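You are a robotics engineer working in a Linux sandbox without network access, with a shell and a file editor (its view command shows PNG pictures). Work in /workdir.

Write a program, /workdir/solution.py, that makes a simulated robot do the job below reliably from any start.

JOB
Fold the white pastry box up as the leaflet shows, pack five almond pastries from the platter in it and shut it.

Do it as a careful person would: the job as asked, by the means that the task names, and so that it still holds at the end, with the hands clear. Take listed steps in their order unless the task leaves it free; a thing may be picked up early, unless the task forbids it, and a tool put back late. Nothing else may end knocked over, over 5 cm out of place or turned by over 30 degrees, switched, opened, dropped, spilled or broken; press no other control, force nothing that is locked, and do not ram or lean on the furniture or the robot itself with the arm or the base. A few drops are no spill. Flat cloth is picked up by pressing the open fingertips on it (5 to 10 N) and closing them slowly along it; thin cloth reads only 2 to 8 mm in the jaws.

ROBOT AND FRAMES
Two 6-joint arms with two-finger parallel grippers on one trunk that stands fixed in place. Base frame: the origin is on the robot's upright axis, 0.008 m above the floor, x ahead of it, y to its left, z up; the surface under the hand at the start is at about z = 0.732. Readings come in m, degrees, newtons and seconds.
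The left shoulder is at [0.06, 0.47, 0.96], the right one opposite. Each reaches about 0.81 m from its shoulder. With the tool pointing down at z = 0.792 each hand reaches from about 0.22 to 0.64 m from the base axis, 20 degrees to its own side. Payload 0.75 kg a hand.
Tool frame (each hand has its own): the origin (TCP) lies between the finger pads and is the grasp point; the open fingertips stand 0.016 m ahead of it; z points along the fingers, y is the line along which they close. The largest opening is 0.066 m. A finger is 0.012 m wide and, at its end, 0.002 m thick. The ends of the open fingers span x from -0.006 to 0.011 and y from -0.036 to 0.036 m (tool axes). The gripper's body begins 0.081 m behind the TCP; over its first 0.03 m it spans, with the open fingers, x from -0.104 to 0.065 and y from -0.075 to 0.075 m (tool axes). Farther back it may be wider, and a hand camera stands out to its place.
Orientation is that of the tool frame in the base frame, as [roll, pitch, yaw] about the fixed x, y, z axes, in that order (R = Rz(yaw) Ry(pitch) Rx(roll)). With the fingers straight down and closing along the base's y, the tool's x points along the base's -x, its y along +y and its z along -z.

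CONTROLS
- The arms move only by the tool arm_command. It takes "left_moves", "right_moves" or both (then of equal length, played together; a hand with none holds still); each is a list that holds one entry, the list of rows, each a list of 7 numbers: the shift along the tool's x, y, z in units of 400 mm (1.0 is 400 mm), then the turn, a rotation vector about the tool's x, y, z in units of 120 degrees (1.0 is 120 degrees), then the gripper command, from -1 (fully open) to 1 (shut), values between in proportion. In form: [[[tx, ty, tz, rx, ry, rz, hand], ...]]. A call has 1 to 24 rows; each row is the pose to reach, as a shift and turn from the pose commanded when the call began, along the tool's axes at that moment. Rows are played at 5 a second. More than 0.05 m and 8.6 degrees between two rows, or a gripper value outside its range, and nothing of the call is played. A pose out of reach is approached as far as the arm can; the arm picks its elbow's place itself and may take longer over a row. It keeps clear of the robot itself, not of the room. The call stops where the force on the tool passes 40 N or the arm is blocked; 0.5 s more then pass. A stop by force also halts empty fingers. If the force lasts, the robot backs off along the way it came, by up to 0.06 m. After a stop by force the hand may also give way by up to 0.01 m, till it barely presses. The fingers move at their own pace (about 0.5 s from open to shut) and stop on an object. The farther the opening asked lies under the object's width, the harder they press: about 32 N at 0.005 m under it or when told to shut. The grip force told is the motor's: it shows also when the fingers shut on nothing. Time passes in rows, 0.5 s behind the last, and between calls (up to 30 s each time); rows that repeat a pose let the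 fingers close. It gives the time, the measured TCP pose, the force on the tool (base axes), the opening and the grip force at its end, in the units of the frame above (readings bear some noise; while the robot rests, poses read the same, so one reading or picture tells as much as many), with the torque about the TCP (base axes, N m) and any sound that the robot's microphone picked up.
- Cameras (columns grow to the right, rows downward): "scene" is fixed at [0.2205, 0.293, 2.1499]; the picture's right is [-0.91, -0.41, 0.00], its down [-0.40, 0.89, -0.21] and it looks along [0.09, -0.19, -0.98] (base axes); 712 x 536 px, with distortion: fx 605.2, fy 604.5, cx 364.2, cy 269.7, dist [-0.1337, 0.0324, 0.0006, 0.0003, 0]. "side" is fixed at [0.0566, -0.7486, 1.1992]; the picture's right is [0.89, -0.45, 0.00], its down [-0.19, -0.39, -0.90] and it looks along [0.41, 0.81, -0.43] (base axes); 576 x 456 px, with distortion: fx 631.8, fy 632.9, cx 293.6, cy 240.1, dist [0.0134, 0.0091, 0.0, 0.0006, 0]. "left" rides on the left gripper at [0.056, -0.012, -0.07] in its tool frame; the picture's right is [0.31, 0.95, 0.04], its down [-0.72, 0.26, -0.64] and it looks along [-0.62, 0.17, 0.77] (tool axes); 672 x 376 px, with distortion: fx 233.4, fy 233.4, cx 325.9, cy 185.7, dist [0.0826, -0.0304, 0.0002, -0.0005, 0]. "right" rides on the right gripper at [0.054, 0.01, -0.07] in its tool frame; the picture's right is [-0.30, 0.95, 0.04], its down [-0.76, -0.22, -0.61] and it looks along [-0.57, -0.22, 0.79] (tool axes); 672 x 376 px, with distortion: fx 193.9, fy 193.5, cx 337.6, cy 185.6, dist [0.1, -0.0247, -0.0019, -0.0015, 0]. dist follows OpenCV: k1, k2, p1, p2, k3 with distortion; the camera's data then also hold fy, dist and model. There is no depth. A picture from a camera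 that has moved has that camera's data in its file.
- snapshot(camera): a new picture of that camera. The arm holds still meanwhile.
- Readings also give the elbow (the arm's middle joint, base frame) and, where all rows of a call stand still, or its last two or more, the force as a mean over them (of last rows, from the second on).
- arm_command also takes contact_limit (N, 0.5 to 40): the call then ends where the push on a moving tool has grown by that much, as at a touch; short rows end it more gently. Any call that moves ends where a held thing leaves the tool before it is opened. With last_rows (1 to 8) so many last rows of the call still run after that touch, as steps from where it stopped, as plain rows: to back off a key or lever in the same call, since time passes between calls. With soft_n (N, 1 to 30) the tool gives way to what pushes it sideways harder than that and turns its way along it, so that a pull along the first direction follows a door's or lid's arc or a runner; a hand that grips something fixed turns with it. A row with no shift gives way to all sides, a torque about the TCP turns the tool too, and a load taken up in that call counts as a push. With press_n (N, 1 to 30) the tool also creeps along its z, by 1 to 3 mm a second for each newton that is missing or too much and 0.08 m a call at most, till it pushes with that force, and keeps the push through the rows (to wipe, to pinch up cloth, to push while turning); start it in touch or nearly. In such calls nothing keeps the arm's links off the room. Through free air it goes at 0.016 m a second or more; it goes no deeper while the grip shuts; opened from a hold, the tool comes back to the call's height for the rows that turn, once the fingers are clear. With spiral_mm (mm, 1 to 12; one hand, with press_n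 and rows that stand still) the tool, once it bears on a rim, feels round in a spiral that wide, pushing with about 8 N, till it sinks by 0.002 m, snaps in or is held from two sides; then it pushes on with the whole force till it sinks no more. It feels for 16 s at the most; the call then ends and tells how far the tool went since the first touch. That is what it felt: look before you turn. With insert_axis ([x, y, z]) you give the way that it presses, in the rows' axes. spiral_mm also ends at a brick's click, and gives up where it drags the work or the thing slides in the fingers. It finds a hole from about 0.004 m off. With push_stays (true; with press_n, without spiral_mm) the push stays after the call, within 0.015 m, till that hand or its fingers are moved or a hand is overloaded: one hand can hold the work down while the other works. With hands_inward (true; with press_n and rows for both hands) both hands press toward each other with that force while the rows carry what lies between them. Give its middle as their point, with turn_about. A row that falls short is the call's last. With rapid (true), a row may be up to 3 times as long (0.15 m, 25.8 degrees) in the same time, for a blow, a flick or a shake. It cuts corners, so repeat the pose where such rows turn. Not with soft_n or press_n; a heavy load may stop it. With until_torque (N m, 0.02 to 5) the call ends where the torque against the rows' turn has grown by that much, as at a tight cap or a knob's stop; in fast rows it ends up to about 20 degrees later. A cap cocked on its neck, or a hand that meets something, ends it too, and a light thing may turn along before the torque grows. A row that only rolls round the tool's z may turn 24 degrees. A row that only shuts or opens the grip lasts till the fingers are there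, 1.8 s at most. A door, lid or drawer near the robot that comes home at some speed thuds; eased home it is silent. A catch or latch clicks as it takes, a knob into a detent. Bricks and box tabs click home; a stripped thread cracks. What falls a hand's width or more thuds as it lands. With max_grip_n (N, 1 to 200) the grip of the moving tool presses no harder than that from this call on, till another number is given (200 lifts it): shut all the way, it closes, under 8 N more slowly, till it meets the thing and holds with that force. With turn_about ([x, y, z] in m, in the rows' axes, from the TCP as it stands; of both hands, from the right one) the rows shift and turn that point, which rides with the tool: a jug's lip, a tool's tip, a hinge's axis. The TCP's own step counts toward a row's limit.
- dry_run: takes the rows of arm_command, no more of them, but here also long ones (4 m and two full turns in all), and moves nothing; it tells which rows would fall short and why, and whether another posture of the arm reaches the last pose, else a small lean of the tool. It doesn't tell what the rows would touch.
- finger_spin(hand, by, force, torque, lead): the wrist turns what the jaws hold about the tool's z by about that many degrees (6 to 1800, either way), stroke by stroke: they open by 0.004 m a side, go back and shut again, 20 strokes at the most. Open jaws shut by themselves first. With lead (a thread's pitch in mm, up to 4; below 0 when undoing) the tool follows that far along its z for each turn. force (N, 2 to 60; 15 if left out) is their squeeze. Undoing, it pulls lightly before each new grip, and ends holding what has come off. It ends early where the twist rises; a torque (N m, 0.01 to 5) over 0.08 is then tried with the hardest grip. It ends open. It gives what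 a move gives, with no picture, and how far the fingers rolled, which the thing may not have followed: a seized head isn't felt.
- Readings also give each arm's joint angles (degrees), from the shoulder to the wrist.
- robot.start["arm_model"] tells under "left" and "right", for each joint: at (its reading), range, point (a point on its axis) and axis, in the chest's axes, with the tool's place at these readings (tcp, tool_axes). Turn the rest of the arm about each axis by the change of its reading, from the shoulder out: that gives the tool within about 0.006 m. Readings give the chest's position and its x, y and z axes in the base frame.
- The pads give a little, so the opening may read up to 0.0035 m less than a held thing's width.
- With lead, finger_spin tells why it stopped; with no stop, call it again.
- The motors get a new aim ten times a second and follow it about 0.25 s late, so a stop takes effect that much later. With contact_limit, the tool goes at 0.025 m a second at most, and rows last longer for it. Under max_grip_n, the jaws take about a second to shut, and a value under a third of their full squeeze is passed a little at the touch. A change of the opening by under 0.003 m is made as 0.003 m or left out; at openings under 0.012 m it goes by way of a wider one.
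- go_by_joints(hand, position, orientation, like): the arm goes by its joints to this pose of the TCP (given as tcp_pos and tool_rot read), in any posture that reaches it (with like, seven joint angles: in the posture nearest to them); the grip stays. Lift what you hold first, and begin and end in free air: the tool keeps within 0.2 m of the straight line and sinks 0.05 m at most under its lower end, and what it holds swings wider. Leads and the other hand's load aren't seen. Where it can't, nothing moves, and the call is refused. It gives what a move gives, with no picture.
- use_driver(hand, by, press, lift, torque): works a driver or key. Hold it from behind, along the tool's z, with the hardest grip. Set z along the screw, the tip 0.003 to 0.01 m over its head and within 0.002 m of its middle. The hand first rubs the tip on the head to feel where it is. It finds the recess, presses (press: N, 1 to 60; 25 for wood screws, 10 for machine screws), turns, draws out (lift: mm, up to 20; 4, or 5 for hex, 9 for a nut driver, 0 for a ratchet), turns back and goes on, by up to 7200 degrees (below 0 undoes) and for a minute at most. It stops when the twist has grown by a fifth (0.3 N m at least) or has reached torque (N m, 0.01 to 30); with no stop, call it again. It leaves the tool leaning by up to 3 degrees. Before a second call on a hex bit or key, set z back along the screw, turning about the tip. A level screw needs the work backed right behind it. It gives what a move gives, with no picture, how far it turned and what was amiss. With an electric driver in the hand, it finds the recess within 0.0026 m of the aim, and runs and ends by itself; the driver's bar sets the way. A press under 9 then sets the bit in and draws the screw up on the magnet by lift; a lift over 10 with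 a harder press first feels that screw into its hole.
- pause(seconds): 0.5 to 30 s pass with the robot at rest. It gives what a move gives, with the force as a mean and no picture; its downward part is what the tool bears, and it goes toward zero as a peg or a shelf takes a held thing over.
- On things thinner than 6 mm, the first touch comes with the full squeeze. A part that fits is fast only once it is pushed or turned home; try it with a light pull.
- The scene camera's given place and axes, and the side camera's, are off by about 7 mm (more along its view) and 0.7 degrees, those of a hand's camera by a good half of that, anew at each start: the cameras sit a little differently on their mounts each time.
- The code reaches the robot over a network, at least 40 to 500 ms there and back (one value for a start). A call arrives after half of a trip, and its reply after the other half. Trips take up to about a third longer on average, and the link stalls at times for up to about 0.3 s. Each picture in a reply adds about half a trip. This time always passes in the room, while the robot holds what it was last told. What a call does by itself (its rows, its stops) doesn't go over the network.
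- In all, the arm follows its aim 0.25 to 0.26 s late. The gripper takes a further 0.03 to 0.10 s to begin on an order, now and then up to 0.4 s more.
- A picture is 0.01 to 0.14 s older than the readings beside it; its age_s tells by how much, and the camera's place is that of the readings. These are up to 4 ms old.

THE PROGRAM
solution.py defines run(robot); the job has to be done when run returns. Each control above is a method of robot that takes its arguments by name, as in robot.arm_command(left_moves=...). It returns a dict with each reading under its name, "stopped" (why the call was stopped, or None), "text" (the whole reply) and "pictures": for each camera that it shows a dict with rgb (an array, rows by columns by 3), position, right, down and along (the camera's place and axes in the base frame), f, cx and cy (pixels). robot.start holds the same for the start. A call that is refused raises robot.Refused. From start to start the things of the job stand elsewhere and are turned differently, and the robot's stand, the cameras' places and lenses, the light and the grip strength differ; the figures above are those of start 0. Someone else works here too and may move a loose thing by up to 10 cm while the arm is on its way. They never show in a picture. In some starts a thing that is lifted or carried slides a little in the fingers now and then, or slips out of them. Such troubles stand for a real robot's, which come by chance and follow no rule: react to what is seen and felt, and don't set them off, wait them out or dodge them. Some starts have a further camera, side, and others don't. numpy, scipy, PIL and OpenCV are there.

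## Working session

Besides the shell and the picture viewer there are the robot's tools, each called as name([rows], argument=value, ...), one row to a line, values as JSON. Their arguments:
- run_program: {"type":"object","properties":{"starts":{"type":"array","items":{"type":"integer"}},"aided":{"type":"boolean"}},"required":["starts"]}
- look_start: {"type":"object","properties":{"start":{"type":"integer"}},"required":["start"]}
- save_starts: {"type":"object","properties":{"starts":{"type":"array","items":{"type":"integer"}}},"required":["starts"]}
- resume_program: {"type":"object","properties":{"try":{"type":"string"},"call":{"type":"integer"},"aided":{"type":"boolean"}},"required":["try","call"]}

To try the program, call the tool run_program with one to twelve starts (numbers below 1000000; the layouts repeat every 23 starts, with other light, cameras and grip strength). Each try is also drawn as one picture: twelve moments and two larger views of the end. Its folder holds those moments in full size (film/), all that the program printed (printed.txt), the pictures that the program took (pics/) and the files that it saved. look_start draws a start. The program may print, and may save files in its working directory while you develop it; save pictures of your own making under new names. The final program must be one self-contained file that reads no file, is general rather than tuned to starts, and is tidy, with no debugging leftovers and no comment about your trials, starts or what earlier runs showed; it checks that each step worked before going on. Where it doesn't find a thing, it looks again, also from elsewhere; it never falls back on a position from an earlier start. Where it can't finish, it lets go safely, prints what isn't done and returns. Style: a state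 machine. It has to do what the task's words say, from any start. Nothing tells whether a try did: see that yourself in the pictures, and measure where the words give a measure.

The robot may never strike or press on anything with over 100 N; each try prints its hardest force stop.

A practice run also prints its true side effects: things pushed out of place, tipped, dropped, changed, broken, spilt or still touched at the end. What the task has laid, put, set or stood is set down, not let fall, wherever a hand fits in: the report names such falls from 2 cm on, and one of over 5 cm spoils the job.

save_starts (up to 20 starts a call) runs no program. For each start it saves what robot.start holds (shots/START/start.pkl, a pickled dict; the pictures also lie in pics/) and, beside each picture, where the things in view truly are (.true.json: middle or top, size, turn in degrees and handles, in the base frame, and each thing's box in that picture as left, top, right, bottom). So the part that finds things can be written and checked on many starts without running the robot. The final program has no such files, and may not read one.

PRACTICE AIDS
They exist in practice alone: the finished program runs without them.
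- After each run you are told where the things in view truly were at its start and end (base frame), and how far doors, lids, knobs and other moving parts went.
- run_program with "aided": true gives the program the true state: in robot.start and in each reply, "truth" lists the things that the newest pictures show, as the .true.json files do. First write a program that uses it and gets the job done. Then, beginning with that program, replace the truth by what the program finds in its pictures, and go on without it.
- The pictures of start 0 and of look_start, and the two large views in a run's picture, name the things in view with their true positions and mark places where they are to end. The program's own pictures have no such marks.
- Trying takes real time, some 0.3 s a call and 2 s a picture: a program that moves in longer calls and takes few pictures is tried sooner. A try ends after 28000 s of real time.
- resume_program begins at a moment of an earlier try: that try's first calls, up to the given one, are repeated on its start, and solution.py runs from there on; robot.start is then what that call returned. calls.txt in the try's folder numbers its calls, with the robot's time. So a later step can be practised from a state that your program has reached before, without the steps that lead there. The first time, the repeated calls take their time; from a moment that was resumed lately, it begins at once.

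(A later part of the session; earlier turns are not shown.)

View /tmp/m.png

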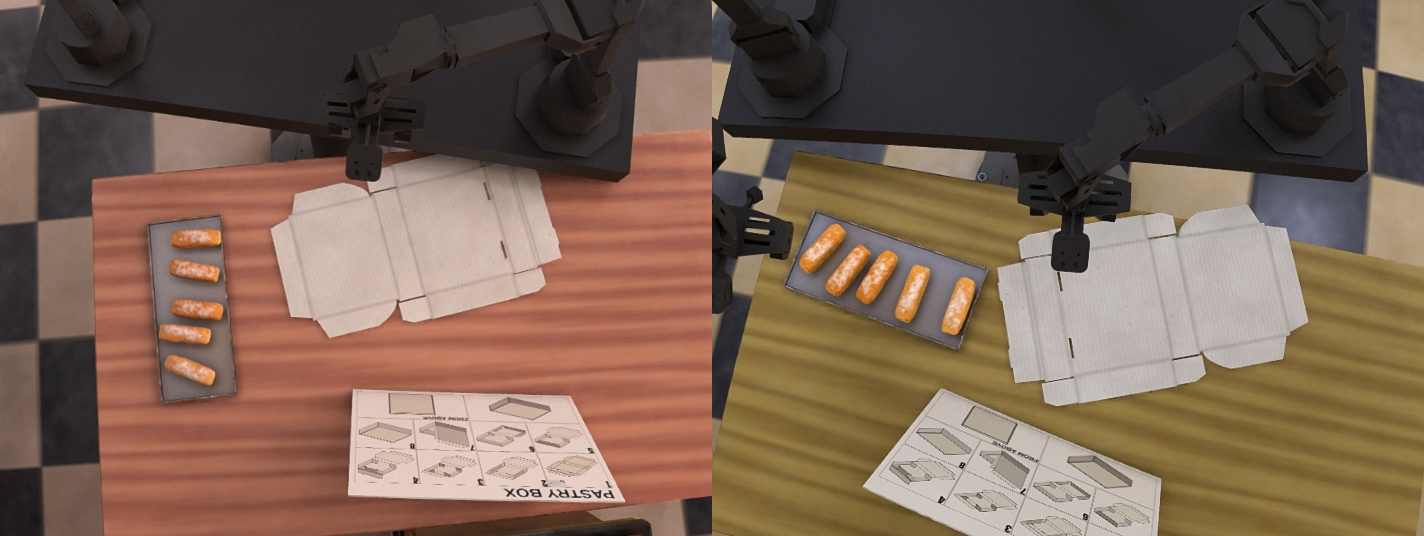

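```bash
cd /workdir && cat src/fold.py
```

```text
SHUTTING_LINE = -0.045


def swung(H, degrees):
    """The motion that turns things about a crease."""
    return about(H[:3, 3], H[:3, 0], degrees)


def opening(slant, depth):
    """Finger gap round a panel that meets the closing line at `slant`, its edge `depth` up the outer finger."""
    return max(CARD, (depth * cos(slant) + CARD) / sin(slant) - 0.096 * depth)


def span(a, b, step):
    """From a (left out) to b in steps no longer than step."""
    return np.linspace(a, b, int(np.ceil(abs(b - a) / step - 1e-6)) + 1)[1:]


class Folder(Watcher):
    """The folds of the box."""

    def __init__(self, robot):
        super().__init__(robot)
        self.strokes = collections.Counter()
        self.lifts = collections.defaultdict(lambda: itertools.cycle(((-2.1, 7), (-3.0, 8), (-2.5, 10), (-1.5, 7))))

    def check_grip(self, arm, name, least=0.0008, most=0.008):
        if not least < arm.gap < most:
            raise Trouble(f"the {name} is not between the fingers")

    def lift_ear(self, name):
        """Press beside the crease with one finger and raise the ear's end with the other, a little differently each time."""
        arm, H, length = self.left, self.box.crease(name), PANELS[name].length
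        gap, inner, top, (start, squeeze) = length + 0.005, (-0.005, HALF), 46, next(self.lifts[name])
        H = shift(np.copysign(0.008, -PANELS[name].flat[0, 3]) * self.box.pose[:3, 0]) @ H
        frames = [straddle(H, inner, tilt, gap) for tilt in (start, top)]
        path = self.approach(Task(arm, frames, OPEN)).to(straddle(H, (-0.006, 0.012), start, OPEN), step=0.02)
        path.to(straddle(H, (-0.006, HALF + 0.001), start, OPEN), step=0.004)
        path.to(straddle(H, (-0.006, HALF), start, OPEN), push=-2 * UP).to().to(frames[0], gap).to()
        self.play(path.to(push=-13 * UP).to(gap=gap - 0.012).to(rows=5), max_grip_n=squeeze); self.note('caught', arm)
        self.check_grip(arm, name, length - 0.005, OPEN)
        inset, path = arm.gap + 0.001 - length, Path(arm)
        for tilt in span(start, top, 3.5):
            inner = (-inset - 0.004 * tilt / top, HALF)
            path.to(straddle(H, inner, tilt, arm.gap), push=-14 * UP - 4 * H[:3, 1])
        self.play(path)
        self.note('lifted', arm)
        path = Path(arm)
        for tilt in span(top, 24, 6):
            path.to(straddle(H, inner, tilt, arm.gap), push=-8 * UP)
        self.play(path.to(straddle(H, inner, 24, OPEN), OPEN, push=0, rows=2), max_grip_n=200)
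        self.withdraw(arm)
        self.box.angles[name] = 20

    def raise_by_ear(self, side, top=54):
        """Take the raised back ear across its width and turn the side up with it."""
        arm, H, width = self.left, self.box.crease(side + " side"), 0.0454
        along = apply(inv(H) @ self.box.panel(side + " back ear"), (0, 0.029, 0))[0]
        F = straddle(H, (0.0023, HALF), -1, width, along)
        path = self.approach(Task(arm, [F, swung(H, top) @ F], OPEN, 20))
        path.to(shift(0.012 * UP) @ F, step=0.02).to(shift(0.003 * UP) @ F, rows=2)
        path.to(gap=width + 0.002, rows=2).to(F, width - 0.015, push=-3 * UP, rows=3).to(rows=3)
        self.play(path, max_grip_n=22)
        self.check_grip(arm, side + " back ear", 0.037, 0.05)
        path = Path(arm)
        for tilt in span(0, top, 3.5):
            path.to(swung(H, tilt) @ F, push=-8 * UP)
        self.play(path.to(rows=8))
        self.note('top', arm)
        path = Path(arm)
        for tilt in span(top, top - 22, 6):
            path.to(swung(H, tilt) @ F, push=-3 * UP)
        self.play(path, max_grip_n=200)
        self.withdraw(arm, 0.06)
        self.box.angles[side + " side"] = 25

    def turn_up(self, name, goal, first, room=0.0, along=0.0, hold=3.0, steepest=50):
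        """One stroke: close the fingers round a panel's edge, the tool tilted by `first`, and bend it toward goal.

        `room` is how far the crease floats over the table; it is brought down as the fingers close.
        """
        arm, H, angle, length = self.left, self.box.crease(name), self.box.angles[name], PANELS[name].length
        first = max(first, angle - 90)
        depth = min(0.036, (length - 0.004) * sin(angle - first), (length * sin(angle) + room - 0.002) / cos(first))
        shut = 90 if depth > 0.029 else 58

        def width(slant):
            return opening(slant, depth)

        def holding(tilt, slant):
            a = tilt + slant
            edge = length * vec(cos(a), sin(a)) + HALF * vec(sin(a), -cos(a))
            return straddle(H, edge + depth * vec(sin(tilt), -cos(tilt)), tilt, -width(slant), along)

        slant, last = angle - first, min(steepest, goal - shut + 3)
        start, wide = holding(first, slant), min(OPEN, width(slant) + 0.018)
        path = self.approach(Task(arm, [start, holding(first, shut), holding(last, shut)], wide, 10, 0.05))
        path.to(start @ shift(0, 0.002, -0.004), step=0.015).to().to(start, width(slant), rows=3)
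        path.to(push=-7 * UP)
        for s in span(slant, shut, 3.5):
            path.to(holding(first, s), max(0, width(s) - 0.010))
        self.play(path.to(gap=0, rows=2)); self.note('shut', arm)
        self.check_grip(arm, name, most=0.03)
        slant = min(np.arange(slant, 91), key=lambda s: abs(width(s) - arm.gap - 0.001) - s * 1e-7)
        path = Path(arm).to(holding(first, slant), step=0.004)
        for tilt in span(first, last, 3.5):
            path.to(holding(tilt, slant))
        self.play(path); self.note(f'top {slant:.0f}', arm)
        self.take(self.robot.pause(seconds=hold))
        path = Path(arm)
        for tilt in span(last, max(-10, 0.58 * (last + slant) - slant), 6):
            path.to(holding(tilt, slant), push=-2 * UP)
        self.play(path)
        self.withdraw(arm, min(OPEN, arm.gap + 0.022), by=0.05)
        self.box.angles[name] = 0.57 * (last + slant)

    def twist_ear(self, name, goal=158, hold=10):
        """The right hand pins the flat front flap; the left pinches an ear of a standing side and swings it in."""
        arm, H, angle = self.left, self.box.bent({PANELS[name].parent: 89}).crease(name), self.box.angles[name]
        up = np.copysign(1, H[2, 0])
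        F = H @ frame(tool_axes((-up, 0, 0), UP), (0.004 * up, 0.034, 0))
        pinning = Task(self.right, [self.pin(0.05 if name == "near front ear" else -0.05, -0.175)], 0.05, (30, 40, 50), 0.04)
        twisting = Task(arm, [swung(H, a) @ F for a in (angle, max(angle, 65), goal)], 0.025, 20, 0.04, partner=pinning)
        self.make_room(pinning, twisting)
        self.press(pinning, 15)
        self.play(self.approach(twisting, alone=False).to(twisting.frames[1], step=0.015).to(gap=0, rows=3).to())
        self.check_grip(arm, name)
        path = Path(arm).to(push=-5 * UP)
        for a in span(angle, goal, 7):
            path.to(swung(H, a) @ F)
        self.play(path); self.note('twisted', arm, self.right)
        self.take(self.robot.pause(seconds=hold))
        path = Path(arm)
        for a in span(goal, 0.55 * goal, 7):
            path.to(swung(H, a) @ F)
        self.play(path)
        self.withdraw(arm, 0.022, by=0.04)
        self.withdraw(self.right)
        self.box.angles[name] = 0.53 * goal

    def drag(self, task, side, pose):
        """Move the box to this pose, by a side wall or else by its floor."""
        self.drags += 1
        self.tow(task, side, pose) if side else self.slide(task)
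        self.box.pose = pose

    def slide(self, task):
        self.press(task, 10)
        path = Path(task.arm)
        for A, B in zip(task.frames[1:], task.frames[2:]):
            path.to(push=6 * unit(B[:3, 3] - A[:3, 3] - 1e-4 * UP) - 10 * UP).to(B, step=0.008)
        self.play(path.to()); self.note('dragged', self.left)
        self.withdraw(task.arm, by=0.07)

    def lean(self, side):
        """The shift from the top of an upright side wall to where it stands when left alone."""
        return shift(0.041 * cos(self.box.angles[side]) * self.box.crease(side)[:3, 1])

    def take_side(self, task, side):
        """Pinch a side wall and hold it upright."""
        over, hold = task.frames[:2]
        path = self.approach(task, alone=False).to(self.lean(side) @ over).to(self.lean(side) @ hold, step=0.015)
        self.play(path.to(hold, 0, rows=4).to())
        self.check_grip(task.arm, side)

    def leave_side(self, arm, side):
        self.play(Path(arm).to(self.lean(side) @ arm.aim, 0.026, push=0, rows=3))
        self.withdraw(arm)

    def tow(self, task, side, pose):
        self.take_side(task, side)
        path = Path(task.arm)
        for F in task.frames[1:]:
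            path.to(shift(0.007 * UP) @ F, step=0.01, degrees=2.5, rows=2)
        self.play(path.to(task.frames[-1], rows=2)); self.note('towed', task.arm)
        self.box.pose = pose
        self.leave_side(task.arm, side)

    def raise_front(self):
        """The left hand lifts the box by its near side, the right gets under the front flap and stands it up."""
        left, right, box = self.left, self.right, self.box
        hold = box.bent({"near side": 90}).astride("near side", 0.015)
        lifted = swung(box.panel("flap") @ shift(0, PANELS["flap"].length, 0), -5) @ hold
        H = box.crease("front")

        def pushing(out, height):
            return straddle(H, (out, height), 0, 0, 0.07) @ frame(turn(UP, 90))

        arc = [pushing(0.103 * cos(a) - 0.010, 0.103 * sin(a) - 0.038) for a in (28, 36, 44, 52, 60)]
        arc += [pushing(0.064 * cos(a) + 0.004, 0.064 * sin(a) - 0.003) for a in (66, 74, 82, 90, 95)]
        before, under = pushing(0.12, 0.006), pushing(0.096, 0.004)
        lifting = Task(left, [hold, lifted], 0.03, 30)
        raising = Task(right, [before, under, *arc], 0, (-25, 25, -35, 35, -45, 45), 0.04, partner=lifting)
        self.make_room(lifting, raising)
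        self.take_side(lifting, "near side")
        self.play(self.approach(raising, alone=False).to(before, step=0.015), Path(left).to(lifted, step=0.008))
        self.play(Path(right).to(under, step=0.008)); self.note('under', left, right)
        if np.linalg.norm((right.tips - under)[:2, 3]) > 0.008:
            raise Trouble("the fingers did not get under the front flap")
        self.play(Path(left).to(hold, rows=8), Path(right).to(arc[0], rows=8), max_grip_n=9)
        self.play(Path(left).to().to(push=-8 * UP), max_grip_n=200); self.note('down', left, right)
        path = Path(right)
        for F in arc[1:]:
            path.to(F, step=0.006)
        self.play(path); self.note('up', left, right)
        self.take(self.robot.pause(seconds=8))
        path = Path(right)
        for a in span(90, 48, 5):
            path.to(pushing(0.064 * cos(a) + 0.004 + 0.02 * max(0, 1 - (a - 48) / 21), 0.064 * sin(a) - 0.003))
        self.play(path)
        self.play(Path(right).to(pushing(0.12, 0.08), step=0.02))
        self.leave_side(left, "near side")
        box.angles["front"] = 50

    def front_point(self, front, rim, inner, inset=0.0):
        """In the front crease's (y, z): a point on the inner wall's outside, with the creases so bent."""
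        box = self.box.bent({"front": front, "rim": rim, "inner": inner})
        return apply(inv(box.crease("front")) @ box.panel("inner"), (0, 0.0476 - inset, -HALF))[1:]

    def pin(self, u, v):
        """Both fingertips on the flat card, side by side across the box."""
        return self.box.pose @ frame(tool_axes(-UP, vec(1, 0, 0)), (u, v, HALF))

    def press(self, task, force):
        F = task.frames[1]
        path = self.approach(task, alone=False).to(shift(0.006 * UP) @ F, step=0.02)
        self.play(path.to(F, push=-force * UP, rows=3).to())

    def crease_front(self):
        """Pinch the front flap just under its two creases and lean it over, so that the lower one keeps a bend."""
        arm, H, angles = self.left, self.box.crease("front"), self.box.angles

        def tip(front, reach=0.044):
            return reach * vec(cos(front), sin(front)) + HALF * vec(-sin(front), cos(front))

        def holding(front, tilt, reach=0.046):
            return straddle(H, tip(front, reach), tilt, CARD, 0.025)

        front, (y, z) = angles["front"], self.front_point(*(angles[name] for name in SPRUNG)) - tip(angles["front"])
        first = np.clip(np.degrees(np.arctan2(z, y)) - 75, -40, 0)
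        spread, start = max(0, y * cos(first) + z * sin(first)), holding(front, first, 0.044)
        wide = start @ shift(0, spread / 2, 0)
        task = Task(arm, [wide, holding(27, first), holding(27, 45)], min(OPEN, spread + 0.02), 20, -0.07 * wide[:3, 2])
        self.play(self.approach(task).to(wide, step=0.015).to().to(start, 0, -2 * UP, rows=5).to()); self.note('pinched', arm)
        self.check_grip(arm, "front flap", most=0.012)
        self.play(Path(arm).to(holding(min(front, 27), first + 10), push=-11 * UP, rows=7).to(holding(27, 45), degrees=3.8)); self.note('creased', arm)
        self.take(self.robot.pause(seconds=10))
        self.play(Path(arm).to(holding(36, 12), push=0, degrees=4))
        self.withdraw(arm, 0.03, by=0.07)
        angles.update(front=36, rim=52, inner=12)

    def rolling(self, front, total):
        """One fingertip near the inner wall's edge and the other finger on the front wall's outside: the frame and the gap."""
        rim = np.interp(total - front, (0, 64, 108, 160, 180), (0, 52, 88, 88, 72))
        tip = self.front_point(front, rim, total - front - rim, 0.008)
        y, z = 0.037 * vec(cos(front), sin(front)) + (HALF, 0) - tip
        tilt = np.clip(np.degrees(np.arctan2(z, y)), -42, 6)
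        gap = y / cos(tilt) if tilt > -42 else 0.05
        return straddle(self.box.crease("front"), tip, tilt, gap), gap

    def lock_front(self):
        """The left hand pins the box; the right stands the front up, rolls the inner wall over and squeezes it home."""
        arm, angles, inward = self.right, self.box.angles, self.box.pose[:3, 1]
        front, hook = angles["front"], angles["rim"] + angles["inner"]
        totals = np.maximum.accumulate(np.minimum(185, (front + hook, 78 + hook, 88 + hook, 165)))
        stages = np.c_[(front, max(front, 60), 85, 86), totals]
        frames = [self.rolling(*stage)[0] for stage in [*stages, (90, 195), (90, 230), (90, 270)]]
        before = shift(-0.018 * inward) @ frames[0]
        pinning = Task(self.left, [self.pin(0, 0.045)], 0.04, (-35,), 0.06)
        task = Task(arm, [before, *frames, self.on_front(10)], 0.05, 30, 0.03, partner=pinning)
        self.make_room(pinning, task)
        self.press(pinning, 14)
        path = self.approach(task, alone=False).to(before, self.rolling(*stages[0])[1], step=0.012).to(frames[0], step=0.008)
        for a, b in zip(stages, stages[1:]):
            for stage in np.linspace(a, b, int(np.abs(b - a).max() / 4) + 3)[1:]:
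                path.to(*self.rolling(*stage), np.interp(stage[0], (60, 85), (0, 4)) * inward)
        self.play(path); self.note('stood', arm)
        latched = self.roll_over(totals[-1]) and self.latch()
< truncated lines 281-315 >
...rd:
                break
        return "click" in self.heard or arm.gap < 0.0102

    def on_front(self, tilt, height=0.007, gap=0.0097):
        """Fingers astride the double front wall, the outer one on its outside."""
        return straddle(self.box.crease("front"), (HALF, height), tilt, -gap)

    def seat_front(self):
        """Press on top of the front wall so that its tabs go right into their slots."""
        F = self.pin(0, -0.0868) @ shift(0, 0, -0.051)
        task = Task(self.left, [F], 0.06, 20, 0.03)
        self.make_room(task)
        self.press(task, 10); self.note('top', self.left)
        self.play(Path(self.left).to(push=-18 * UP, rows=2).to(rows=3).to(push=-26 * UP, rows=2).to(rows=6)); self.note('top', self.left)
        self.withdraw(self.left, by=0.04)

    def holding_front(self, *poses):
        """The task of holding the front wall while the box goes through these poses."""
        frames = [pose @ inv(self.box.pose) @ self.on_front(-5 if pose[2, 1] > 0.05 else 6) for pose in poses]
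        return Task(self.right, frames, 0.03, (20, -20), 0.06 * (poses[0][2, 1] < 0.05), False)

    def take_front(self, *poses):
        """Grip the double front wall with the right hand, so that it can bring the box to these poses."""
        path = self.approach(self.holding_front(self.box.pose, *poses), alone=False)
        path.to(shift(0.055 * UP) @ self.on_front(0)).to().to(self.on_front(0), step=0.012)
        self.play(path.to(push=-3 * UP).to(gap=0, rows=3).to().to(push=-10 * UP)); self.note('pinch', self.right)
        self.check_grip(self.right, "front wall", 0.005, 0.014)

    def carry(self, pose):
        """With the front wall in the right hand, slide the box and tip it on its front edge."""
        tilts = [-5 if T[2, 1] > 0.05 else 6 for T in (self.box.pose, pose)]
        path = Path(self.right).to(self.on_front(min(tilts)), push=-9 * UP, degrees=4)
        self.box.pose = pose
        self.play(path.to(self.on_front(min(tilts)), step=0.008, degrees=3).to(self.on_front(tilts[1]), degrees=4).to())

    def round_edge(self, name, tilt, slant, depth=0.031):
        """Fingers round the edge of a wing or the flap, which meets the closing line at `slant`."""
        H, a = self.box.crease(name), tilt + slant
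        edge = PANELS[name].length * vec(cos(a), sin(a)) + HALF * vec(sin(a), -cos(a))
        return straddle(H, edge + depth * vec(sin(tilt), -cos(tilt)), tilt, -opening(slant, depth), PANELS[name].middle)

    def plan_aloft(self, name, goal):
        H, angle = self.box.crease(name), self.box.angles[name]
        wide = straddle(H, (0.002, 0.006), angle - 30, OPEN, PANELS[name].middle)
        frames = [self.round_edge(name, *grip) for grip in ((angle - 50, 50), (angle - 50, 90), (goal - 87, 90))]
        return Task(self.left, [wide, *frames], OPEN, 40, 0.045 * H[:3, 2])

    def present(self, flat, tips, *tasks):
        """Carry the box near the pose `flat`, tipped by an angle within `tips`, to where these tasks are easy."""
        def place(x, y, yaw, tip):
            return shift(x / 1000, y / 1000, 0) @ flat @ about(FOOT, UP, yaw / 3) @ about(FOOT, (1, 0, 0), tip / 2)

        def moving(poses):
            return self.holding_front(self.box.pose, *poses).as_held()

        holding, yaw = Task(self.right, [self.on_front(-5 if tips[0] else 6)], 0.01, 0, 0, False).as_held(), yaw_of(flat)
        ease, way = self.best_place([holding, *tasks], moving, place, (-100, -120, -75 - 3 * yaw, 2 * tips[0]), (100, 100, 120 - 3 * yaw, 2 * tips[1]))
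        if ease < -0.1:
            raise Stuck("there is no room to fold the lid")
        for pose in way:
            self.carry(pose)
        P('present', round(ease, 1), len(way), I(mm(way[-1][:3, 3])), I(rotvec(way[-1][:3, :3])))

    def fold_lid(self, strokes):
        """The right hand tips the box forward, so that its lid floats, and the left makes these (panel, goal, hold) strokes."""
        flat = self.box.pose
        tipped = [flat @ about(FOOT, UP, yaw - yaw_of(flat)) @ about(FOOT, (1, 0, 0), 15) for yaw in (-5, 38)]
        self.make_room(self.holding_front(flat, *tipped))
        self.take_front(*tipped)
        try:
            for name, goal, hold in strokes:
                self.lookout(self.left)
                self.present(flat, (10, 30), self.plan_aloft(name, goal))
                self.see(self.left); self.note('tipped', self.right)
                self.fold_aloft(name, goal, hold)
        finally:
            self.let_go(self.left)
            self.lookout(self.left)
            self.present(flat, (0, 0))
        self.withdraw(self.right, 0.03)

    def fold_aloft(self, name, goal, hold):
        """Close the fingers round a panel of the floating lid and turn it over its crease."""
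        arm, task, first, last = self.left, self.plan_aloft(name, goal), self.box.angles[name] - 50, goal - 87
        path = self.approach(task, alone=False).to(task.frames[1], step=0.012).to(task.frames[2], opening(50, 0.031), rows=5)
        for slant in span(50, 90, 3.5):
            path.to(self.round_edge(name, first, slant), max(0, opening(slant, 0.031) - 0.010))
        self.play(path.to(gap=0, rows=2)); self.note('shut', arm, self.right)
        self.check_grip(arm, name, most=0.02)
        path = Path(arm)
        for tilt in span(first, last, 4.5):
            path.to(self.round_edge(name, tilt, 90))
        self.play(path); self.note('top', arm, self.right)
        self.take(self.robot.pause(seconds=hold))
        path = Path(arm)
        for tilt in span(last, 0.58 * goal - 90, 6):
            path.to(self.round_edge(name, tilt, 90))
        self.play(path.to(gap=0.03, rows=3).to().to(path.end[0] @ shift(0, 0, -0.055), step=0.015))
        self.box.angles[name] = 0.55 * goal

    def behind_lid(self, back, lid, reach=0.153, off=0.0):
        """Fingertips on the lid's outside, `reach` from its crease, with the back wall and the lid so bent."""
        point = apply(self.box.bent({"back": back, "lid": lid}).panel("lid"), (0, reach, -HALF - off))
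        lean = np.interp(back + lid, (85, 170), (50, 40))
        axes = self.box.pose[:3, :3] @ turn((1, 0, 0), -lean) @ tool_axes(-UP, vec(1, 0, 0))
        return frame(axes, point) @ shift(0.0049 * np.interp(back + lid + lean, (170, 190), (1, -1)), 0, 0)

    def plan_raising(self, start=21):
        """The tasks of pinning the floor, of lifting the lid by a wing, and of standing it up from `start` on."""
        arm, box, options = self.left, self.box, []
        H = box.crease("back")
        for wing in ("near wing", "far wing"):
            F = box.astride(wing, 0.013, apply(inv(box.crease(wing)) @ box.panel("lid"), (0, 0.075, 0))[0])
            F = about(F[:3, 3], H[:3, 0], -33) @ F
            options.append(Task(arm, [F, swung(H, 70 - box.angles["back"]) @ F], 0.03, 0, -0.055 * F[:3, 2]))
        lifting = max(options, key=lambda task: self.choose(task)[0])
        arc = [self.behind_lid(a, 6, off=0.020 * np.tan(np.radians(max(0, 49 - a)))) for a in span(start - 17, 88, 4)]
        arc += [self.behind_lid(90, a) for a in (10, 14, 18, 22)]
        return Task(self.right, [self.pin(0, 0.0)], 0.04, (30,), 0.06), lifting, Task(arm, arc, 0.04, 0, -0.04 * arc[0][:3, 2])

    def lift_lid(self):
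        """The right hand pins the floor and the left lifts the lid by a wing."""
        arm, H, (pinning, lifting, _) = self.left, self.box.crease("back"), self.plan_raising()
        start = self.box.angles["back"]
        self.press(pinning, 15)
        F, path = lifting.frames[1], self.approach(lifting, alone=False)
        self.play(path.to(F, step=0.015).to(gap=0, rows=3).to())
        self.check_grip(arm, "wing")
        path = Path(arm)
        for a in [*span(start, 70, 4), *[70] * 10, *span(70, 32, 4)]:
            path.to(swung(H, a - start) @ F)
        self.play(path); self.note('lifted', arm)
        self.withdraw(arm, 0.025, by=0.05)
        self.withdraw(self.right, by=0.08)
        self.box.angles.update(back=21, lid=4)

    def stand_lid(self):
        """The right hand pins the floor; the left gets behind the lifted lid and stands it up."""
        arm, (pinning, _, standing) = self.left, self.plan_raising(self.box.angles["back"])
        self.press(pinning, 15)
        path = self.approach(standing, alone=False)
        for F in standing.frames[1:]:
            path.to(F, step=0.012)
        self.play(path.to()); self.note('up', arm)
        self.take(self.robot.pause(seconds=10))
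        path = Path(arm)
        for a in span(100, 48, 5):
            path.to(self.behind_lid(a, 6))
        self.play(path.to(path.end[0] @ shift(0, 0, -0.05), step=0.02))
        self.withdraw(self.right, by=0.08)
        self.box.angles.update(back=42, lid=8)

    def before_front(self, v, height):
        """Fingertips side by side, coming from in front of the box."""
        return self.box.pose @ frame(turn((1, 0, 0), 45) @ tool_axes(-UP, vec(1, 0, 0)), (SHUTTING_LINE, v, height)) @ shift(-0.0049, 0, 0)

    def press_over(self, name, goal=156, hold=10):
        """Take a standing side or wing by its edge and carry that over inward; this splays the ears of a side."""
        arm, H, angle = self.left, self.box.crease(name), self.box.angles[name]
        along, reach = PANELS[name].middle, PANELS[name].length - 0.007

        def holding(a):
            return straddle(H, reach * vec(cos(a), sin(a)), np.interp(a, (50, 90, 145), (-15, 0, 46)), 0, along)

        path = self.approach(Task(arm, [holding(a) for a in (angle, 110, goal)], 0.03, 20, 0.04))
        self.play(path.to(holding(angle), step=0.015).to().to(gap=0, rows=3).to(rows=4), max_grip_n=12)
        self.check_grip(arm, name)
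        path = Path(arm).to(push=-8 * UP)
        for a in span(angle, goal, 5):
            path.to(holding(a), push=-np.interp(a, (90, 130), (8, 14)) * UP)
        self.play(path.to()); self.note('over', arm)
        for force in (18, 22, 26):
            if arm.tips[2, 3] > arm.aim[2, 3] + 0.0015:
                self.play(Path(arm).to(push=-force * UP, rows=2).to()); self.note('more', arm)
        self.take(self.robot.pause(seconds=hold))
        path = Path(arm)
        for a in span(goal, 0.59 * goal, 6):
            path.to(holding(a), push=-np.interp(a, (100, 160), (2, 12)) * UP)
        self.play(path, max_grip_n=200)
        self.withdraw(arm, 0.025, by=0.04)
        self.box.angles.update({name: 0.59 * goal} | {ear: -37 for ear, panel in PANELS.items() if panel.parent == name})
        self.strokes[name] += 1

    def on_corner(self, lid, flap, reach=0.025):
        """One fingertip on the lid and the other on its flap, `reach` from the crease: the frame and the gap."""
        box = self.box.bent({"back": 88, "lid": lid + 2, "flap": flap})
        low, high = apply(box.panel("flap"), (SHUTTING_LINE, reach, -HALF)), apply(box.panel("lid"), (SHUTTING_LINE, 0.15, -HALF))
        return frame(tool_axes(np.cross(high - low, box.pose[:3, 0]), high - low), (low + high) / 2), np.linalg.norm(high - low)

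    def plan_shutting(self, back=42, lid=8):
        """The tasks of stopping the box at its front, of swinging the lid over, and of tucking the flap in."""
        stop, flap = self.before_front(-0.095, 0.04), np.clip(self.box.angles["flap"], 35, 62)
        arc = [self.behind_lid(a, lid, np.interp(a, (45, 90), (0.15, 0.08))) for a in span(back - 12, 90, 4)]
        arc += [self.behind_lid(90, a, np.interp(a, (10, 58), (0.08, 0.06))) for a in span(lid, 58, 3)]
        arc = [shift(SHUTTING_LINE * self.box.pose[:3, 0]) @ F for F in arc]
        backing = frame(arc[-1][:3, :3], apply(self.box.pose, (SHUTTING_LINE, 0.0945, 0.038))) @ shift(0.0049, 0, 0)
        taken, gap = self.on_corner(66, flap)
        coming = [frame(taken[:3, :3], self.on_corner(a, flap)[0][:3, 3]) for a in span(48, 66, 3)]
        return (Task(self.right, [stop], 0.04, 0, -0.03 * stop[:3, 2]),
                Task(self.left, [*arc, backing], 0.04, 0, -0.04 * arc[0][:3, 2], False),
                Task(self.right, [*coming, self.on_corner(78, 103)[0]], gap, 40, 0.012, False))

    def shut_lid(self):
        """The left hand swings the lid over and then backs the box; the right tucks the flap in and presses the lid home."""
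        left, right, angles, ahead = self.left, self.right, self.box.angles, self.box.pose[:3, 1]
        stopping, swinging, tucking = self.plan_shutting(angles["back"], angles["lid"])
        (_, *arc, backing), (_, *coming, _) = swinging.frames, tucking.frames
        self.make_room(stopping, swinging, tucking)
        self.play(self.approach(stopping, alone=False).to(stopping.frames[1], step=0.01))
        path = self.approach(swinging, alone=False)
        for F in arc:
            path.to(F, step=0.012)
        self.play(path.to()); self.note('half', left, right)
        angles.update(back=90, lid=58)
        self.play(Path(right).to(self.before_front(-0.14, 0.07), step=0.02))
        path = self.approach(tucking, alone=False)
        for F in coming:
            path.to(F)
        self.play(path.to(push=-3 * UP)); self.note('taken', left, right)
        path = Path(left).to(shift(0.012 * UP + 0.02 * ahead) @ arc[-1], step=0.012).to(shift(0.025 * (UP + ahead)) @ backing, step=0.015)
        self.play(path.to(shift(0.012 * ahead) @ backing, step=0.012).to(backing, step=0.004).to()); self.note('backed', left, right)
        if any(self.tuck_flap() for _ in range(3)):
            self.play(Path(right).to(self.on_lid(90), rows=5).to()); self.note('down', left, right)
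            self.take(self.robot.pause(seconds=10))
        self.play(Path(left).to(shift(0.03 * ahead) @ backing, step=0.01))
        self.withdraw(left, by=0.08); self.note('left off')
        self.withdraw(right, by=0.09)
        self.take(self.robot.pause(seconds=5))
        angles.update(SHUT)

    def on_lid(self, lid):
        """One fingertip on the lid near its flap, the other in the air before the box."""
        point = apply(inv(self.box.pose) @ self.box.bent({"back": 90, "lid": lid}).panel("lid"), (0, 0.155, -HALF))
        return straddle(self.box.pose, point[1:], 14, -0.05, SHUTTING_LINE)

    def tuck_flap(self):
        """Bend the flap in while the lid sinks, and let it go behind the front wall; tells whether the lid then sinks on."""
        left, right, ahead = self.left, self.right, self.box.pose[:3, 1]
        for lid, bend, force in ((66, 62, 0), (68, 80, 4), (70, 95, 7), (73, 102, 9), (76, 102, 9), (79, 100, 8)):
            self.play(Path(right).to(*self.on_corner(lid, bend), force * ahead - 3 * UP, rows=5).to(),
                      Path(left).to(push=-0.7 * force * ahead, rows=5))
            self.note(f'tuck {lid} {bend}', right)
        self.play(Path(right).to(self.on_lid(82), 0.05, -3 * UP, rows=6), Path(left).to(push=0, rows=5)); self.note('off', right)
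        self.play(Path(right).to(self.on_lid(86), rows=3).to()); self.note('down', right)
        return right.tips[2, 3] < right.aim[2, 3] + 0.01
```

```bash
cd /workdir && grep -n "PACK\|pack_one" runs/069_start13/out.txt | head -3; awk '/>> pack_one/{f=1} f' runs/069_start13/out.txt | cut -c1-190 | head -90
```

```text
(no output)
```

```bash
cd /workdir && cat src/pack.py
```

```text
class Packer(Folder):
    """Moves the pastries into the box."""

    def __init__(self, robot):
        super().__init__(robot)
        self.pastries, self.pulled = [], np.zeros(3)

    def slots(self):
        """Places in the box, in the order of packing: one along the back wall and four side by side before it."""
        return [Pastry(self.box.pose @ frame(turn(UP, yaw), (u, v, HALF + Pastry.HEIGHT / 2)))
                for u, v, yaw in [(0, 0.058, 0)] + [(u, -0.02, 90) for u in np.linspace(0.066, -0.066, PASTRIES - 1)]]

    def plan_packing(self):
        """Tasks that stand for setting the pastries down."""
        first, far, *_, near = self.slots()
        return [Task(self.right, [F], 0.045, 30) for F in (first.hold(18), far.hold(0), near.hold(0))]

    def overhead_views(self):
        """One after another: the scene camera's view, and steep views of the box and of the platter from the right hand."""
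        arm = self.right
        self.park(*self.arms)
        view = self.confirm()
        self.locate_platter(view)
        yield view
        for pose in (self.box.pose, self.platter[0]):
            for slope, heading in itertools.product((85, 70, 55), range(90, -270, -30)):
                q = self.sighting(arm, pose[:3, 3], heading, slope, 0.25, 0)
                if q is not None and self.ease(arm, [q], OPEN, self.box.blocks(), True, self.aside(arm)) == 1:
                    self.travel(arm, q)
                    self.take(self.robot.pause(seconds=0.5))
                    yield self.look(arm.name)
                    break

    def find_pastries(self):
        found, middle = [], (self.box.pose[:3, 3] + self.platter[0][:3, 3]) / 2
        for view in self.overhead_views():
            expected = [pastry for pastry in self.pastries if not any(pastry.lies_at(other) for other in found)]
            found = Crust(view, self.box, self.platter, on_wood=view.posture is None).search(found, expected, middle)
            if len(found) == PASTRIES:
                break
        self.pastries = found

    def packed(self, pastry):
        """Whether the pastry lies in the box, clear of where the wings go."""
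        u, v, _ = np.abs(apply(inv(self.box.pose), pastry.skin())).max(0)
        return u < 0.101 and v < 0.092

    def free_beside(self, pastry, others):
        """How far it is free on each side of the pastry, below 0 if its own place isn't. A wall counts as closer for its height."""
        free = []
        for side in (-1, 1):
            points = apply(pastry.pose, np.outer(side * np.arange(0, 0.14, 0.001), (0, 1, 0)))
            clear = [np.cumprod(outside(other.pose, Pastry.HALF, points) > 0).sum() / 1000 - Pastry.WIDTH / 2 for other in others]
            wall = np.cumprod(np.abs(outside(self.box.pose @ shift(0, 0.05, 0), (0.112, 0.137), points)) > 0.003).sum() / 1000
            free.append(min([max(0, wall - Pastry.WIDTH / 2) / 3, *clear]))
        return vec(*free)

    @staticmethod
    def tilts(free):
        """The tilts of the closing line at which the lower finger's back keeps within the free room."""
        return [tilt for tilt in (0, 10, -10, 18, -18, 26, -26)
                if abs(tilt) <= 10 or 0.002 + 0.015 * np.tan(np.radians(abs(tilt) + 24)) < free[int(tilt < 0)]]

    def plan_transfer(self, arm, n, k):
        """The best task that takes pastry n to slot k: its worth, its ease and the task."""
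        pastry, others, options = self.pastries[n], self.pastries[:n] + self.pastries[n + 1:], []
        free, level, best = self.free_beside(pastry, others), self.box.pose[2, 3] + 0.07, (-99.0, -99.0, None)
        by_rim = np.abs(outside(*self.platter, apply(pastry.pose, [(0, -0.024, 0), (0, 0.024, 0)]))) < 0.013
        room = np.clip(free / 2, 0.002, 0.008 - 0.004 * by_rim)
        for slot in (Pastry(self.slots()[k].pose @ frame(turn(UP, yaw))) for yaw in (0, 180)):
            there = self.free_beside(slot, others)
            options += [(abs(first) / 60 + abs(first - last) / 90, first, slot.rolled(last - first))
                        for first in self.tilts(free) for last in self.tilts(there) if abs(first - last) <= 30 and min(there) > -0.008]
        for cost, tilt, slot in sorted(options, key=lambda option: option[0]):
            if best[0] < 0.9 - cost:
                pick, place = (thing.hold(tilt, 0.005 * by_rim.any()) for thing in (pastry, slot))
                over = [shift((level - F[2, 3]) * UP) @ F for F in (pick, place)]
                beside = shift(room[int(tilt < 0)] * abs(sin(tilt)) * UP) @ pick @ shift(0, (room[1] - room[0]) / 2, 0)
                task = Task(arm, [beside, pick, *over, place], Pastry.WIDTH + room.sum(), 40, -0.05 * pick[:3, 2])
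                worth, ease, _ = self.choose(task, least=0)
                best = max(best, (worth - cost, ease, task), key=lambda option: option[0])
        return best

    def next_transfer(self):
        """The task, the pastry and the slot that come next, or None.

        A slot beyond the right hand's reach is filled by the left, with a pastry that was laid in a later slot.
        """
        places = [next((k for k, slot in enumerate(self.slots()) if pastry.lies_at(slot)), PASTRIES) for pastry in self.pastries]

        def urgency(n):
            middle = self.pastries[n].pose[:3, 3]
            return np.abs(apply(inv(self.box.pose), middle)).max() < 0.11, np.linalg.norm(middle - self.right.chain.shoulder)

        for n in sorted(range(len(places)), key=urgency, reverse=True):
            for k in sorted(set(range(places[n])) - set(places)):
                _, ease, task = max((self.plan_transfer(arm, n, k) for arm in self.arms), key=lambda option: option[0])
                if ease > 0.2:
                    return task, n, k

    def pull_platter(self):
        """Draw the platter nearer, because what is left on it lies out of reach."""
        pose, half = self.platter
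        if not any(outside(pose, half, pastry.pose[:3, 3]) < 0 for pastry in self.pastries) or np.linalg.norm(self.pulled) > 0.1:
            raise Trouble("no further pastry is in sight and in reach")
        points = apply(pose, [(*half * xy, 0) for xy in itertools.product(np.linspace(-1, 1, 25), repeat=2)])
        for swing in (0, 20, -20, 40, -40):
            move = 0.04 * turn(UP, swing) @ unit((self.right.chain.shoulder - pose[:3, 3]) * (1, 1, 0))
            if self.backdrop.bears((points + move)[:, :2]).mean() > 0.85 and clearance(specks(points + move), self.box.blocks()) > 0.005:
                return self.move_platter(move)
        raise Trouble("there is no room to draw the platter nearer")

    def move_platter(self, move):
        """Pinch the platter's rim where that is nearest to the right shoulder, and slide it."""
        arm, (pose, half) = self.right, self.platter
        way = apply(inv(pose), arm.chain.shoulder)[:2] / half
        across = np.eye(3)[np.abs(way).argmax()]
        point = way / np.abs(way).max() * (half - np.where(across[:2], 0.002, 0.025))
        F = pose @ frame(tool_axes(-UP, across), (*point, -0.002))
        self.press(Task(arm, [F, shift(move) @ F], 0.036, 30), 3); self.note('rim', arm)
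        self.play(Path(arm).to(gap=0, rows=5).to()); self.note('pinched', arm)
        self.check_grip(arm, "platter's rim", most=0.014)
        self.play(Path(arm).to(shift(move) @ F, step=0.005).to()); self.note('slid', arm)
        self.pulled = self.pulled + move
        self.withdraw(arm, 0.024)

    def pack_one(self):
        """Bring a hand over the next pastry, look at it from there, and move it."""
        transfer = self.next_transfer()
        if transfer is None:
            return self.pull_platter()
        task, n, k = transfer
        self.play(self.approach(task, alone=False))
        found, seen = Crust(self.look(task.arm.name), self.box, self.platter).refit(self.pastries)
        self.pastries[n] = found[n]
        task = self.plan_transfer(task.arm, n, k)[2]
        if not seen[n] or task is None:
            raise Trouble("the pastry is not where it was")
        self.note(f'slot {k} {task.arm.name} gap {task.gap:.3f} tilt {np.degrees(np.arcsin([task.frames[2][2, 1], task.frames[-1][2, 1]])).round()}')
        self.move_pastry(task)
        self.pastries[n] = self.slots()[k]

    def move_pastry(self, task):
        """Take a pastry with a light grip, carry it low over the front wall and set it down."""
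        arm, (_, beside, pick, high, over, place) = task.arm, task.frames
        self.play(self.approach(task, alone=False).to(beside @ shift(0, 0, -0.008), step=0.012).to(beside, rows=3).to()); self.note('at', arm)
        short = arm.tips[2, 3] - beside[2, 3]
        for rise in short * (short > 0.004) + vec(0, 0.002, 0.004):
            self.play(Path(arm).to(gap=0).to(shift(rise * UP) @ pick, rows=4).to(rows=3), max_grip_n=4); self.note('grip', arm)
            if arm.gap < 0.0345:
                break
        self.check_grip(arm, "pastry", 0.018, 0.044)
        pick, high, over, place = (shift(rise * UP) @ F for F in (pick, high, over, place))
        self.play(Path(arm).to(high, step=0.015).to(over, step=0.03).to()); self.note('carried', arm)
        self.check_grip(arm, "pastry", 0.018, 0.044)
        try:
            self.confirm()
        except Trouble:
            self.set_down(arm, high, pick)
            raise
        self.set_down(arm, over, place)

    def set_down(self, arm, over, place):
        self.play(Path(arm).to(over, step=0.03).to(shift(0.008 * UP) @ place, step=0.012).to(place, rows=3).to()); self.note('down', arm)
        self.play(Path(arm).to(gap=arm.gap + 0.007).to(rows=3), max_grip_n=200)
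        self.play(Path(arm).to(place @ shift(0, 0, -0.02), step=0.007).to(over, step=0.02))
```

```bash
cd /workdir && awk '/ slot /{f=1} f' runs/069_start13/out.txt | cut -c1-170 | head -100
```

```text
520 slot 0 right gap 0.051 tilt [ 0. 26.]  
520 t1129 >> move_pastry
520 hover 1 -113,-334 -156,-279 -66,-370 -1,-407 31,-447
523 at r28,-446,5 e-3,2,-1 F-2,0,6 g50/0  
524 grip r28,-446,4 e-3,1,-2 F-1,0,4 g28/5  
526 carried r-1,61,66 e-1,0,-4 F-8,-16,0 g28/4  
528 down r-2,62,9 e-2,1,-3 F-8,-14,4 g28/4  
538 see m0.018 B357,83 8
544 pastries 1 -114,-332 -158,-276 -68,-367 -3,-405 5,64
548 slot 1 right gap 0.051 tilt [0. 0.]  
548 t1180 >> move_pastry
548 hover 1 -114,-332 -158,-276 -68,-367 -3,-407 5,64
551 at r-5,-406,6 e-1,0,0 F-5,-1,6 g50/0  
552 grip r-3,-406,6 e0,0,0 F-3,1,5 g28/4  
554 carried r65,-21,66 e-1,-1,-4 F-12,-14,2 g28/4  
556 down r65,-18,5 e-1,2,-1 F-12,-12,7 g28/4  
566 see m0.020 B359,80 8
572 pastries 1 -116,-328 -159,-273 -70,-364 64,-16 5,64
576 slot 2 right gap 0.051 tilt [0. 0.]  
576 t1230 >> move_pastry
576 hover 1 -116,-328 -159,-273 -70,-365 64,-16 5,64
579 at r-72,-365,5 e-2,0,-1 F-1,-1,5 g50/0  
580 grip r-72,-365,3 e-2,-1,-3 F-2,-1,3 g28/3  
583 carried r21,-21,67 e-1,-1,-3 F-12,-15,1 g28/3  
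585 down r20,-19,6 e-2,1,0 F0,-1,5 g28/3  
594 see m0.021 B358,77 8
599 pastries 1 -114,-326 -158,-271 22,-18 65,-14 7,66
604 slot 3 right gap 0.046 tilt [18. 18.]  
604 t1282 >> move_pastry
604 hover 1 -114,-326 -157,-272 22,-18 65,-14 7,66
607 at r-157,-274,15 e-1,-1,0 F2,0,5 g47/0  
608 grip r-159,-273,12 e-1,-1,-1 F3,2,5 g28/4  
   ! 609 stopped in row 7 (right hand): the held thing left the tool; the commanded pose is now the measured one
611 carried r-18,-18,79 e3,2,9 F-7,-17,1 g0/13  
While packing the pastries: the pastry is not between the fingers
617 see m0.022 B358,79 8 nw=83
621 pastries 1 -116,-328 -160,-270 22,-20 65,-15 7,64
626 slot 3 right gap 0.046 tilt [18. 18.]  
626 t1327 >> move_pastry
626 hover 1 -116,-328 -161,-271 22,-20 65,-15 7,64
629 at r-161,-272,15 e-1,-1,0 F1,1,5 g47/0  
630 grip r-162,-272,13 e-1,-1,0 F0,0,5 g29/4  
633 carried r-21,-22,68 e1,-2,-2 F-7,-17,0 g29/3  
635 down r-23,-20,12 e-1,0,-1 F-1,0,6 g29/3  
643 see m0.025 B358,79 8
647 pastries 1 -117,-328 -26,-21 21,-20 64,-15 6,63
651 slot 4 right gap 0.051 tilt [0. 0.]  
651 t1376 >> move_pastry
651 hover 1 -118,-329 -26,-21 21,-20 64,-15 6,63
654 at r-119,-331,6 e-1,-2,0 F2,2,6 g51/0  
655 grip r-120,-332,5 e-2,-3,-1 F0,1,5 g27/4  
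657 carried r-66,-20,69 e0,0,-1 F-9,-20,0 g27/4  
659 down r-66,-20,6 e0,0,0 F1,6,7 g28/5  
667 see m0.029 B358,78 8
671 pastries 1 -67,-15 -24,-20 22,-19 64,-14 5,64
671 t1413 >> shut_lid
679 half l-39,39,99 e6,2,14 F-14,28,25 g40/2 r-38,-107,32 e7,-8,-4 F-1,-13,4 g40/0  
While shutting the box: the box has been moved
694 see m0.018 B367,44 11 lid=17 flap=56 nbe=84 nw=78
694 t1457 >> shut_lid
   ! 703 stopped in row 21 (left hand): the force on the tool passed its limit at 40 N (the readings are from after the stop); the commanded pose is now the measured one
While shutting the box: stopped in row 21 (left hand): the force on the tool passed its limit at 40 N (the readings are from after the stop); the commanded pose is now th
712 see m0.019 B379,18 14 lid=20 nw=74
712 t1498 >> shut_lid
720 half l-40,37,101 e5,-1,15 F-14,28,20 g41/2 r-41,-108,32 e4,-10,-4 F-4,-15,5 g40/0  
While shutting the box: the box has been moved
736 see m0.038 B390,-10 16 lid=24 flap=50
736 t1542 >> shut_lid
743 half l-40,37,99 e5,-1,14 F-13,28,20 g40/1 r-39,-109,34 e6,-11,-3 F0,-13,4 g40/0  
While shutting the box: the box has been moved
760 see m0.039 B406,-46 20
760 t1588 >> shut_lid
768 half l-43,35,100 e2,-3,15 F-13,26,18 g40/0 r-42,-110,33 e3,-12,-3 F-4,-13,4 g40/0  
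While shutting the box: the box has been moved
784 see m0.036 B419,-75 22
784 t1635 >> shut_lid
784 t1635 >> drag 471,-44/22 
788 dragged l57,53,10 e-3,-5,8 F-8,1,15 g60/1  
795 see m0.020 B429,-70 21 flap=57
795 t1656 >> shut_lid
803 half l-42,35,101 e3,-3,15 F-14,23,16 g40/0 r-44,-110,32 e1,-11,-4 F-1,-11,3 g40/0  
While shutting the box: the box has been moved
819 see m0.043 B436,-84 21 back=43 lid=19 flap=53 nbe=90
819 t1701 >> shut_lid
827 half l-41,37,100 e4,-1,14 F-14,25,15 g40/0 r-44,-110,33 e1,-11,-4 F6,-8,3 g40/0  
While shutting the box: the box has been moved
842 see m0.039 B454,-89 17
842 t1745 >> shut_lid
851 half l-41,37,100 e4,-1,14 F-15,24,14 g40/1 r-43,-109,34 e2,-11,-2 F-7,-11,4 g40/0  
While shutting the box: the box has been moved
867 see m0.033 B464,-105 17
867 t1792 >> shut_lid
875 half l-40,38,100 e5,0,15 F-15,26,14 g40/1 r-45,-108,33 e0,-10,-4 F2,-8,4 g40/0  
While shutting the box: the box has been moved
891 see m0.030 B474,-115 16 lid=18
891 t1838 >> shut_lid
900 half l-40,38,100 e5,0,14 F-14,25,13 g40/1 r-44,-108,33 e1,-10,-4 F6,-7,3 g40/0  
While shutting the box: the box has been moved
916 see m0.040 B484,-125 16
916 t1884 >> shut_lid
```

```bash
cd /workdir && sed -n '/def calibrate/,$p' exp/common.py | tail -n +6 | cut -c1-420
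```

```text
        if AIDED: x.bias = true_box(x.s).pose @ inv(x.box.pose); P('calib error', amounts(inv(true_box(x.s).pose) @ x.box.pose).round(1)[2:])
        x.views = []; x.frozen = freeze(x.backdrop); x.dump('calib', x.box)
    def dump(x, kind, guess, **more):
        x.log.append(dict(call=x.s.n, state=x.state.name, last=x.last, kind=kind, guess=(guess.pose, dict(guess.angles)), fit=(x.box.pose, dict(x.box.angles)), heard=x.heard, strokes=dict(x.strokes), time=x.s.o.get('time_s', 0), presses=x.presses, gap=x.R.gap, platter=x.platter,
                          pastries=[p.pose for p in x.pastries], views=[(v.camera, v.call, v.pose, v.truth) for v in x.views], tips=[a.tips for a in x.arms], **more)); x.views = []
        pickle.dump(dict(log=x.log, frozen=x.frozen, eye=x.lenses['scene'].pose[:3, 3], origin=x.origin, table=x.table, things=x.things, leaflet=x.leaflet, platter=x.platter, scene_mount=x.scene_mount, bias=x.bias, windows={k: (w[::8, ::8] > .5) for k, w in x.windows.items()},
                         palettes={k: (p.wood, p.card) for k, p in x.palettes.items()}, arms=[(a.offset, a.mount, a.told_mount) for a in x.arms]), open('log.pkl', 'wb'))
    def track(x, views):
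        if x.mock: return
        guess, seen, now, more = x.box.bent({}), dict(x.seen), {}, {}
        try: super().track(views)
        finally:
            S = lambda n: ''.join(w[0] for w in n.split()) if ' ' in n else n
            if AIDED:
                for v in views: x.s.upd(dict(truth=v.truth)); now.update(x.s.now)
                x.s.upd(dict(truth=list(now.values()))); box = true_box(x.s, (x.bias @ x.origin)[2, 3]); fresh = [NAMES[k] for k in now if k in NAMES]
                fresh += [n.split()[0] + ' side' for n in fresh if n.endswith('ear') and box.angles[n.split()[0] + ' side'] > 7]
                more = dict(box=(inv(x.bias) @ box.pose, {n: (box if n in fresh else x.box).angles[n] for n in PANELS}), fresh=fresh)
                x.note(f'see m{x.misfit:.3f} d{I(amounts(inv(box.pose) @ x.bias @ x.box.pose)[2:5])}' + ''.join(f' {S(n)}{x.box.angles[n] - box.angles[n]:+.0f}' for n in set(fresh) if abs(x.box.angles[n] - box.angles[n]) > 4.5))
            else: P(f'{x.s.n:3d} see m{x.misfit:.3f} B{I(x.box.pose[:2, 3] * 1000)} {rotvec(x.box.pose[:3, :3])[2]:.0f}', *[f'{S(n)}={a:.0f}' for n, a in x.box.angles.items() if abs(a - seen[n]) > 3])
            x.views = views; x.dump('track', guess, seen=seen, misfit=x.misfit, **more)
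    def confirm(x):
        if x.mock: return
        x.views = []
        try: return super().confirm()
        finally: v = x.views; x.dump('confirm', x.box); x.views = v if x.state.name == 'PACK' and np.abs(x.R.q - x.PARK).max() < 9 else []
    def compare(x, kind):
        T = [t for v in x.views for t in v.truth if t['name'] == 'almond pastry']; out = []
        for p in x.pastries:
            t = min(T, key=lambda t: np.linalg.norm(t['centre'] - p.pose[:3, 3]), default=None); D = t and inv(frame(turn(UP, t['yaw']), t['centre'])) @ x.bias @ p.pose
            out.append(I(mm(apply(inv(x.box.pose), p.pose[:3, 3]))[:2]) + (f"({I(mm(D[:2, 3]))}/{(rotvec(D[:3, :3])[2] + 90) % 180 - 90:.0f}{'T%d' % t['tilt'] * (t['tilt'] > 4)})" if t and np.abs(D[:2, 3]).max() < .025 else ''))
        P(f'{x.s.n:3d} {kind}', len(x.views), *out); x.dump(kind, x.box)
    def find_pastries(x):
        if x.mock: x.park(*x.arms); x.pastries = x.pastries or [Pastry(x.J @ frame(turn(UP, t['yaw']), t['centre'])) for t in x.s.r.pastries]; return
        super().find_pastries(); x.compare('pastries')
    def move_pastry(x, task):
        x.views = x.views[-1:]; x.mock or x.compare('hover'); super().move_pastry(task)
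    def note(x, tag, *arms):
        if tag == 'carried' and not x.mock: x.views = []; x.look(arms[0].name); x.dump('carried', x.box)
        if (not x.mock or 'slot' in tag) and not tag.startswith('sight ['): x.s.say(tag, x.box.pose, *arms)
    def play(x, *paths, **k):
        try: super().play(*paths, **k)
        except Trouble as t:
            if 'a pose is out' in str(t):
                for p in paths:
                    qs = [p.arm.angles(s[0] @ p.arm.grasp) for s in p.steps]; P('   reach', [f'{f.name}:{f.lineno}' for f in traceback.extract_stack()[-3:-1]], I(p.arm.q), [q is not None and I(q) for q in qs[::4]][-4:])
            raise
    def go(x, tag, *paths, **k): x.play(*paths, **k); x.note(tag, *[p.arm for p in paths])
for _n in 'lift_ear raise_by_ear turn_up twist_ear drag raise_front crease_front lock_front seat_front take_front fold_aloft press_over lift_lid stand_lid move_platter move_pastry shut_lid'.split(): setattr(X, _n, logged(getattr(X, _n)))

def run(robot):
    global AIDED; AIDED = 'truth' in robot.start
    try: x = X(robot); x.mock and setattr(robot, "x", x); main(x)
    except Exception: P(traceback.format_exc()[-900:])
```

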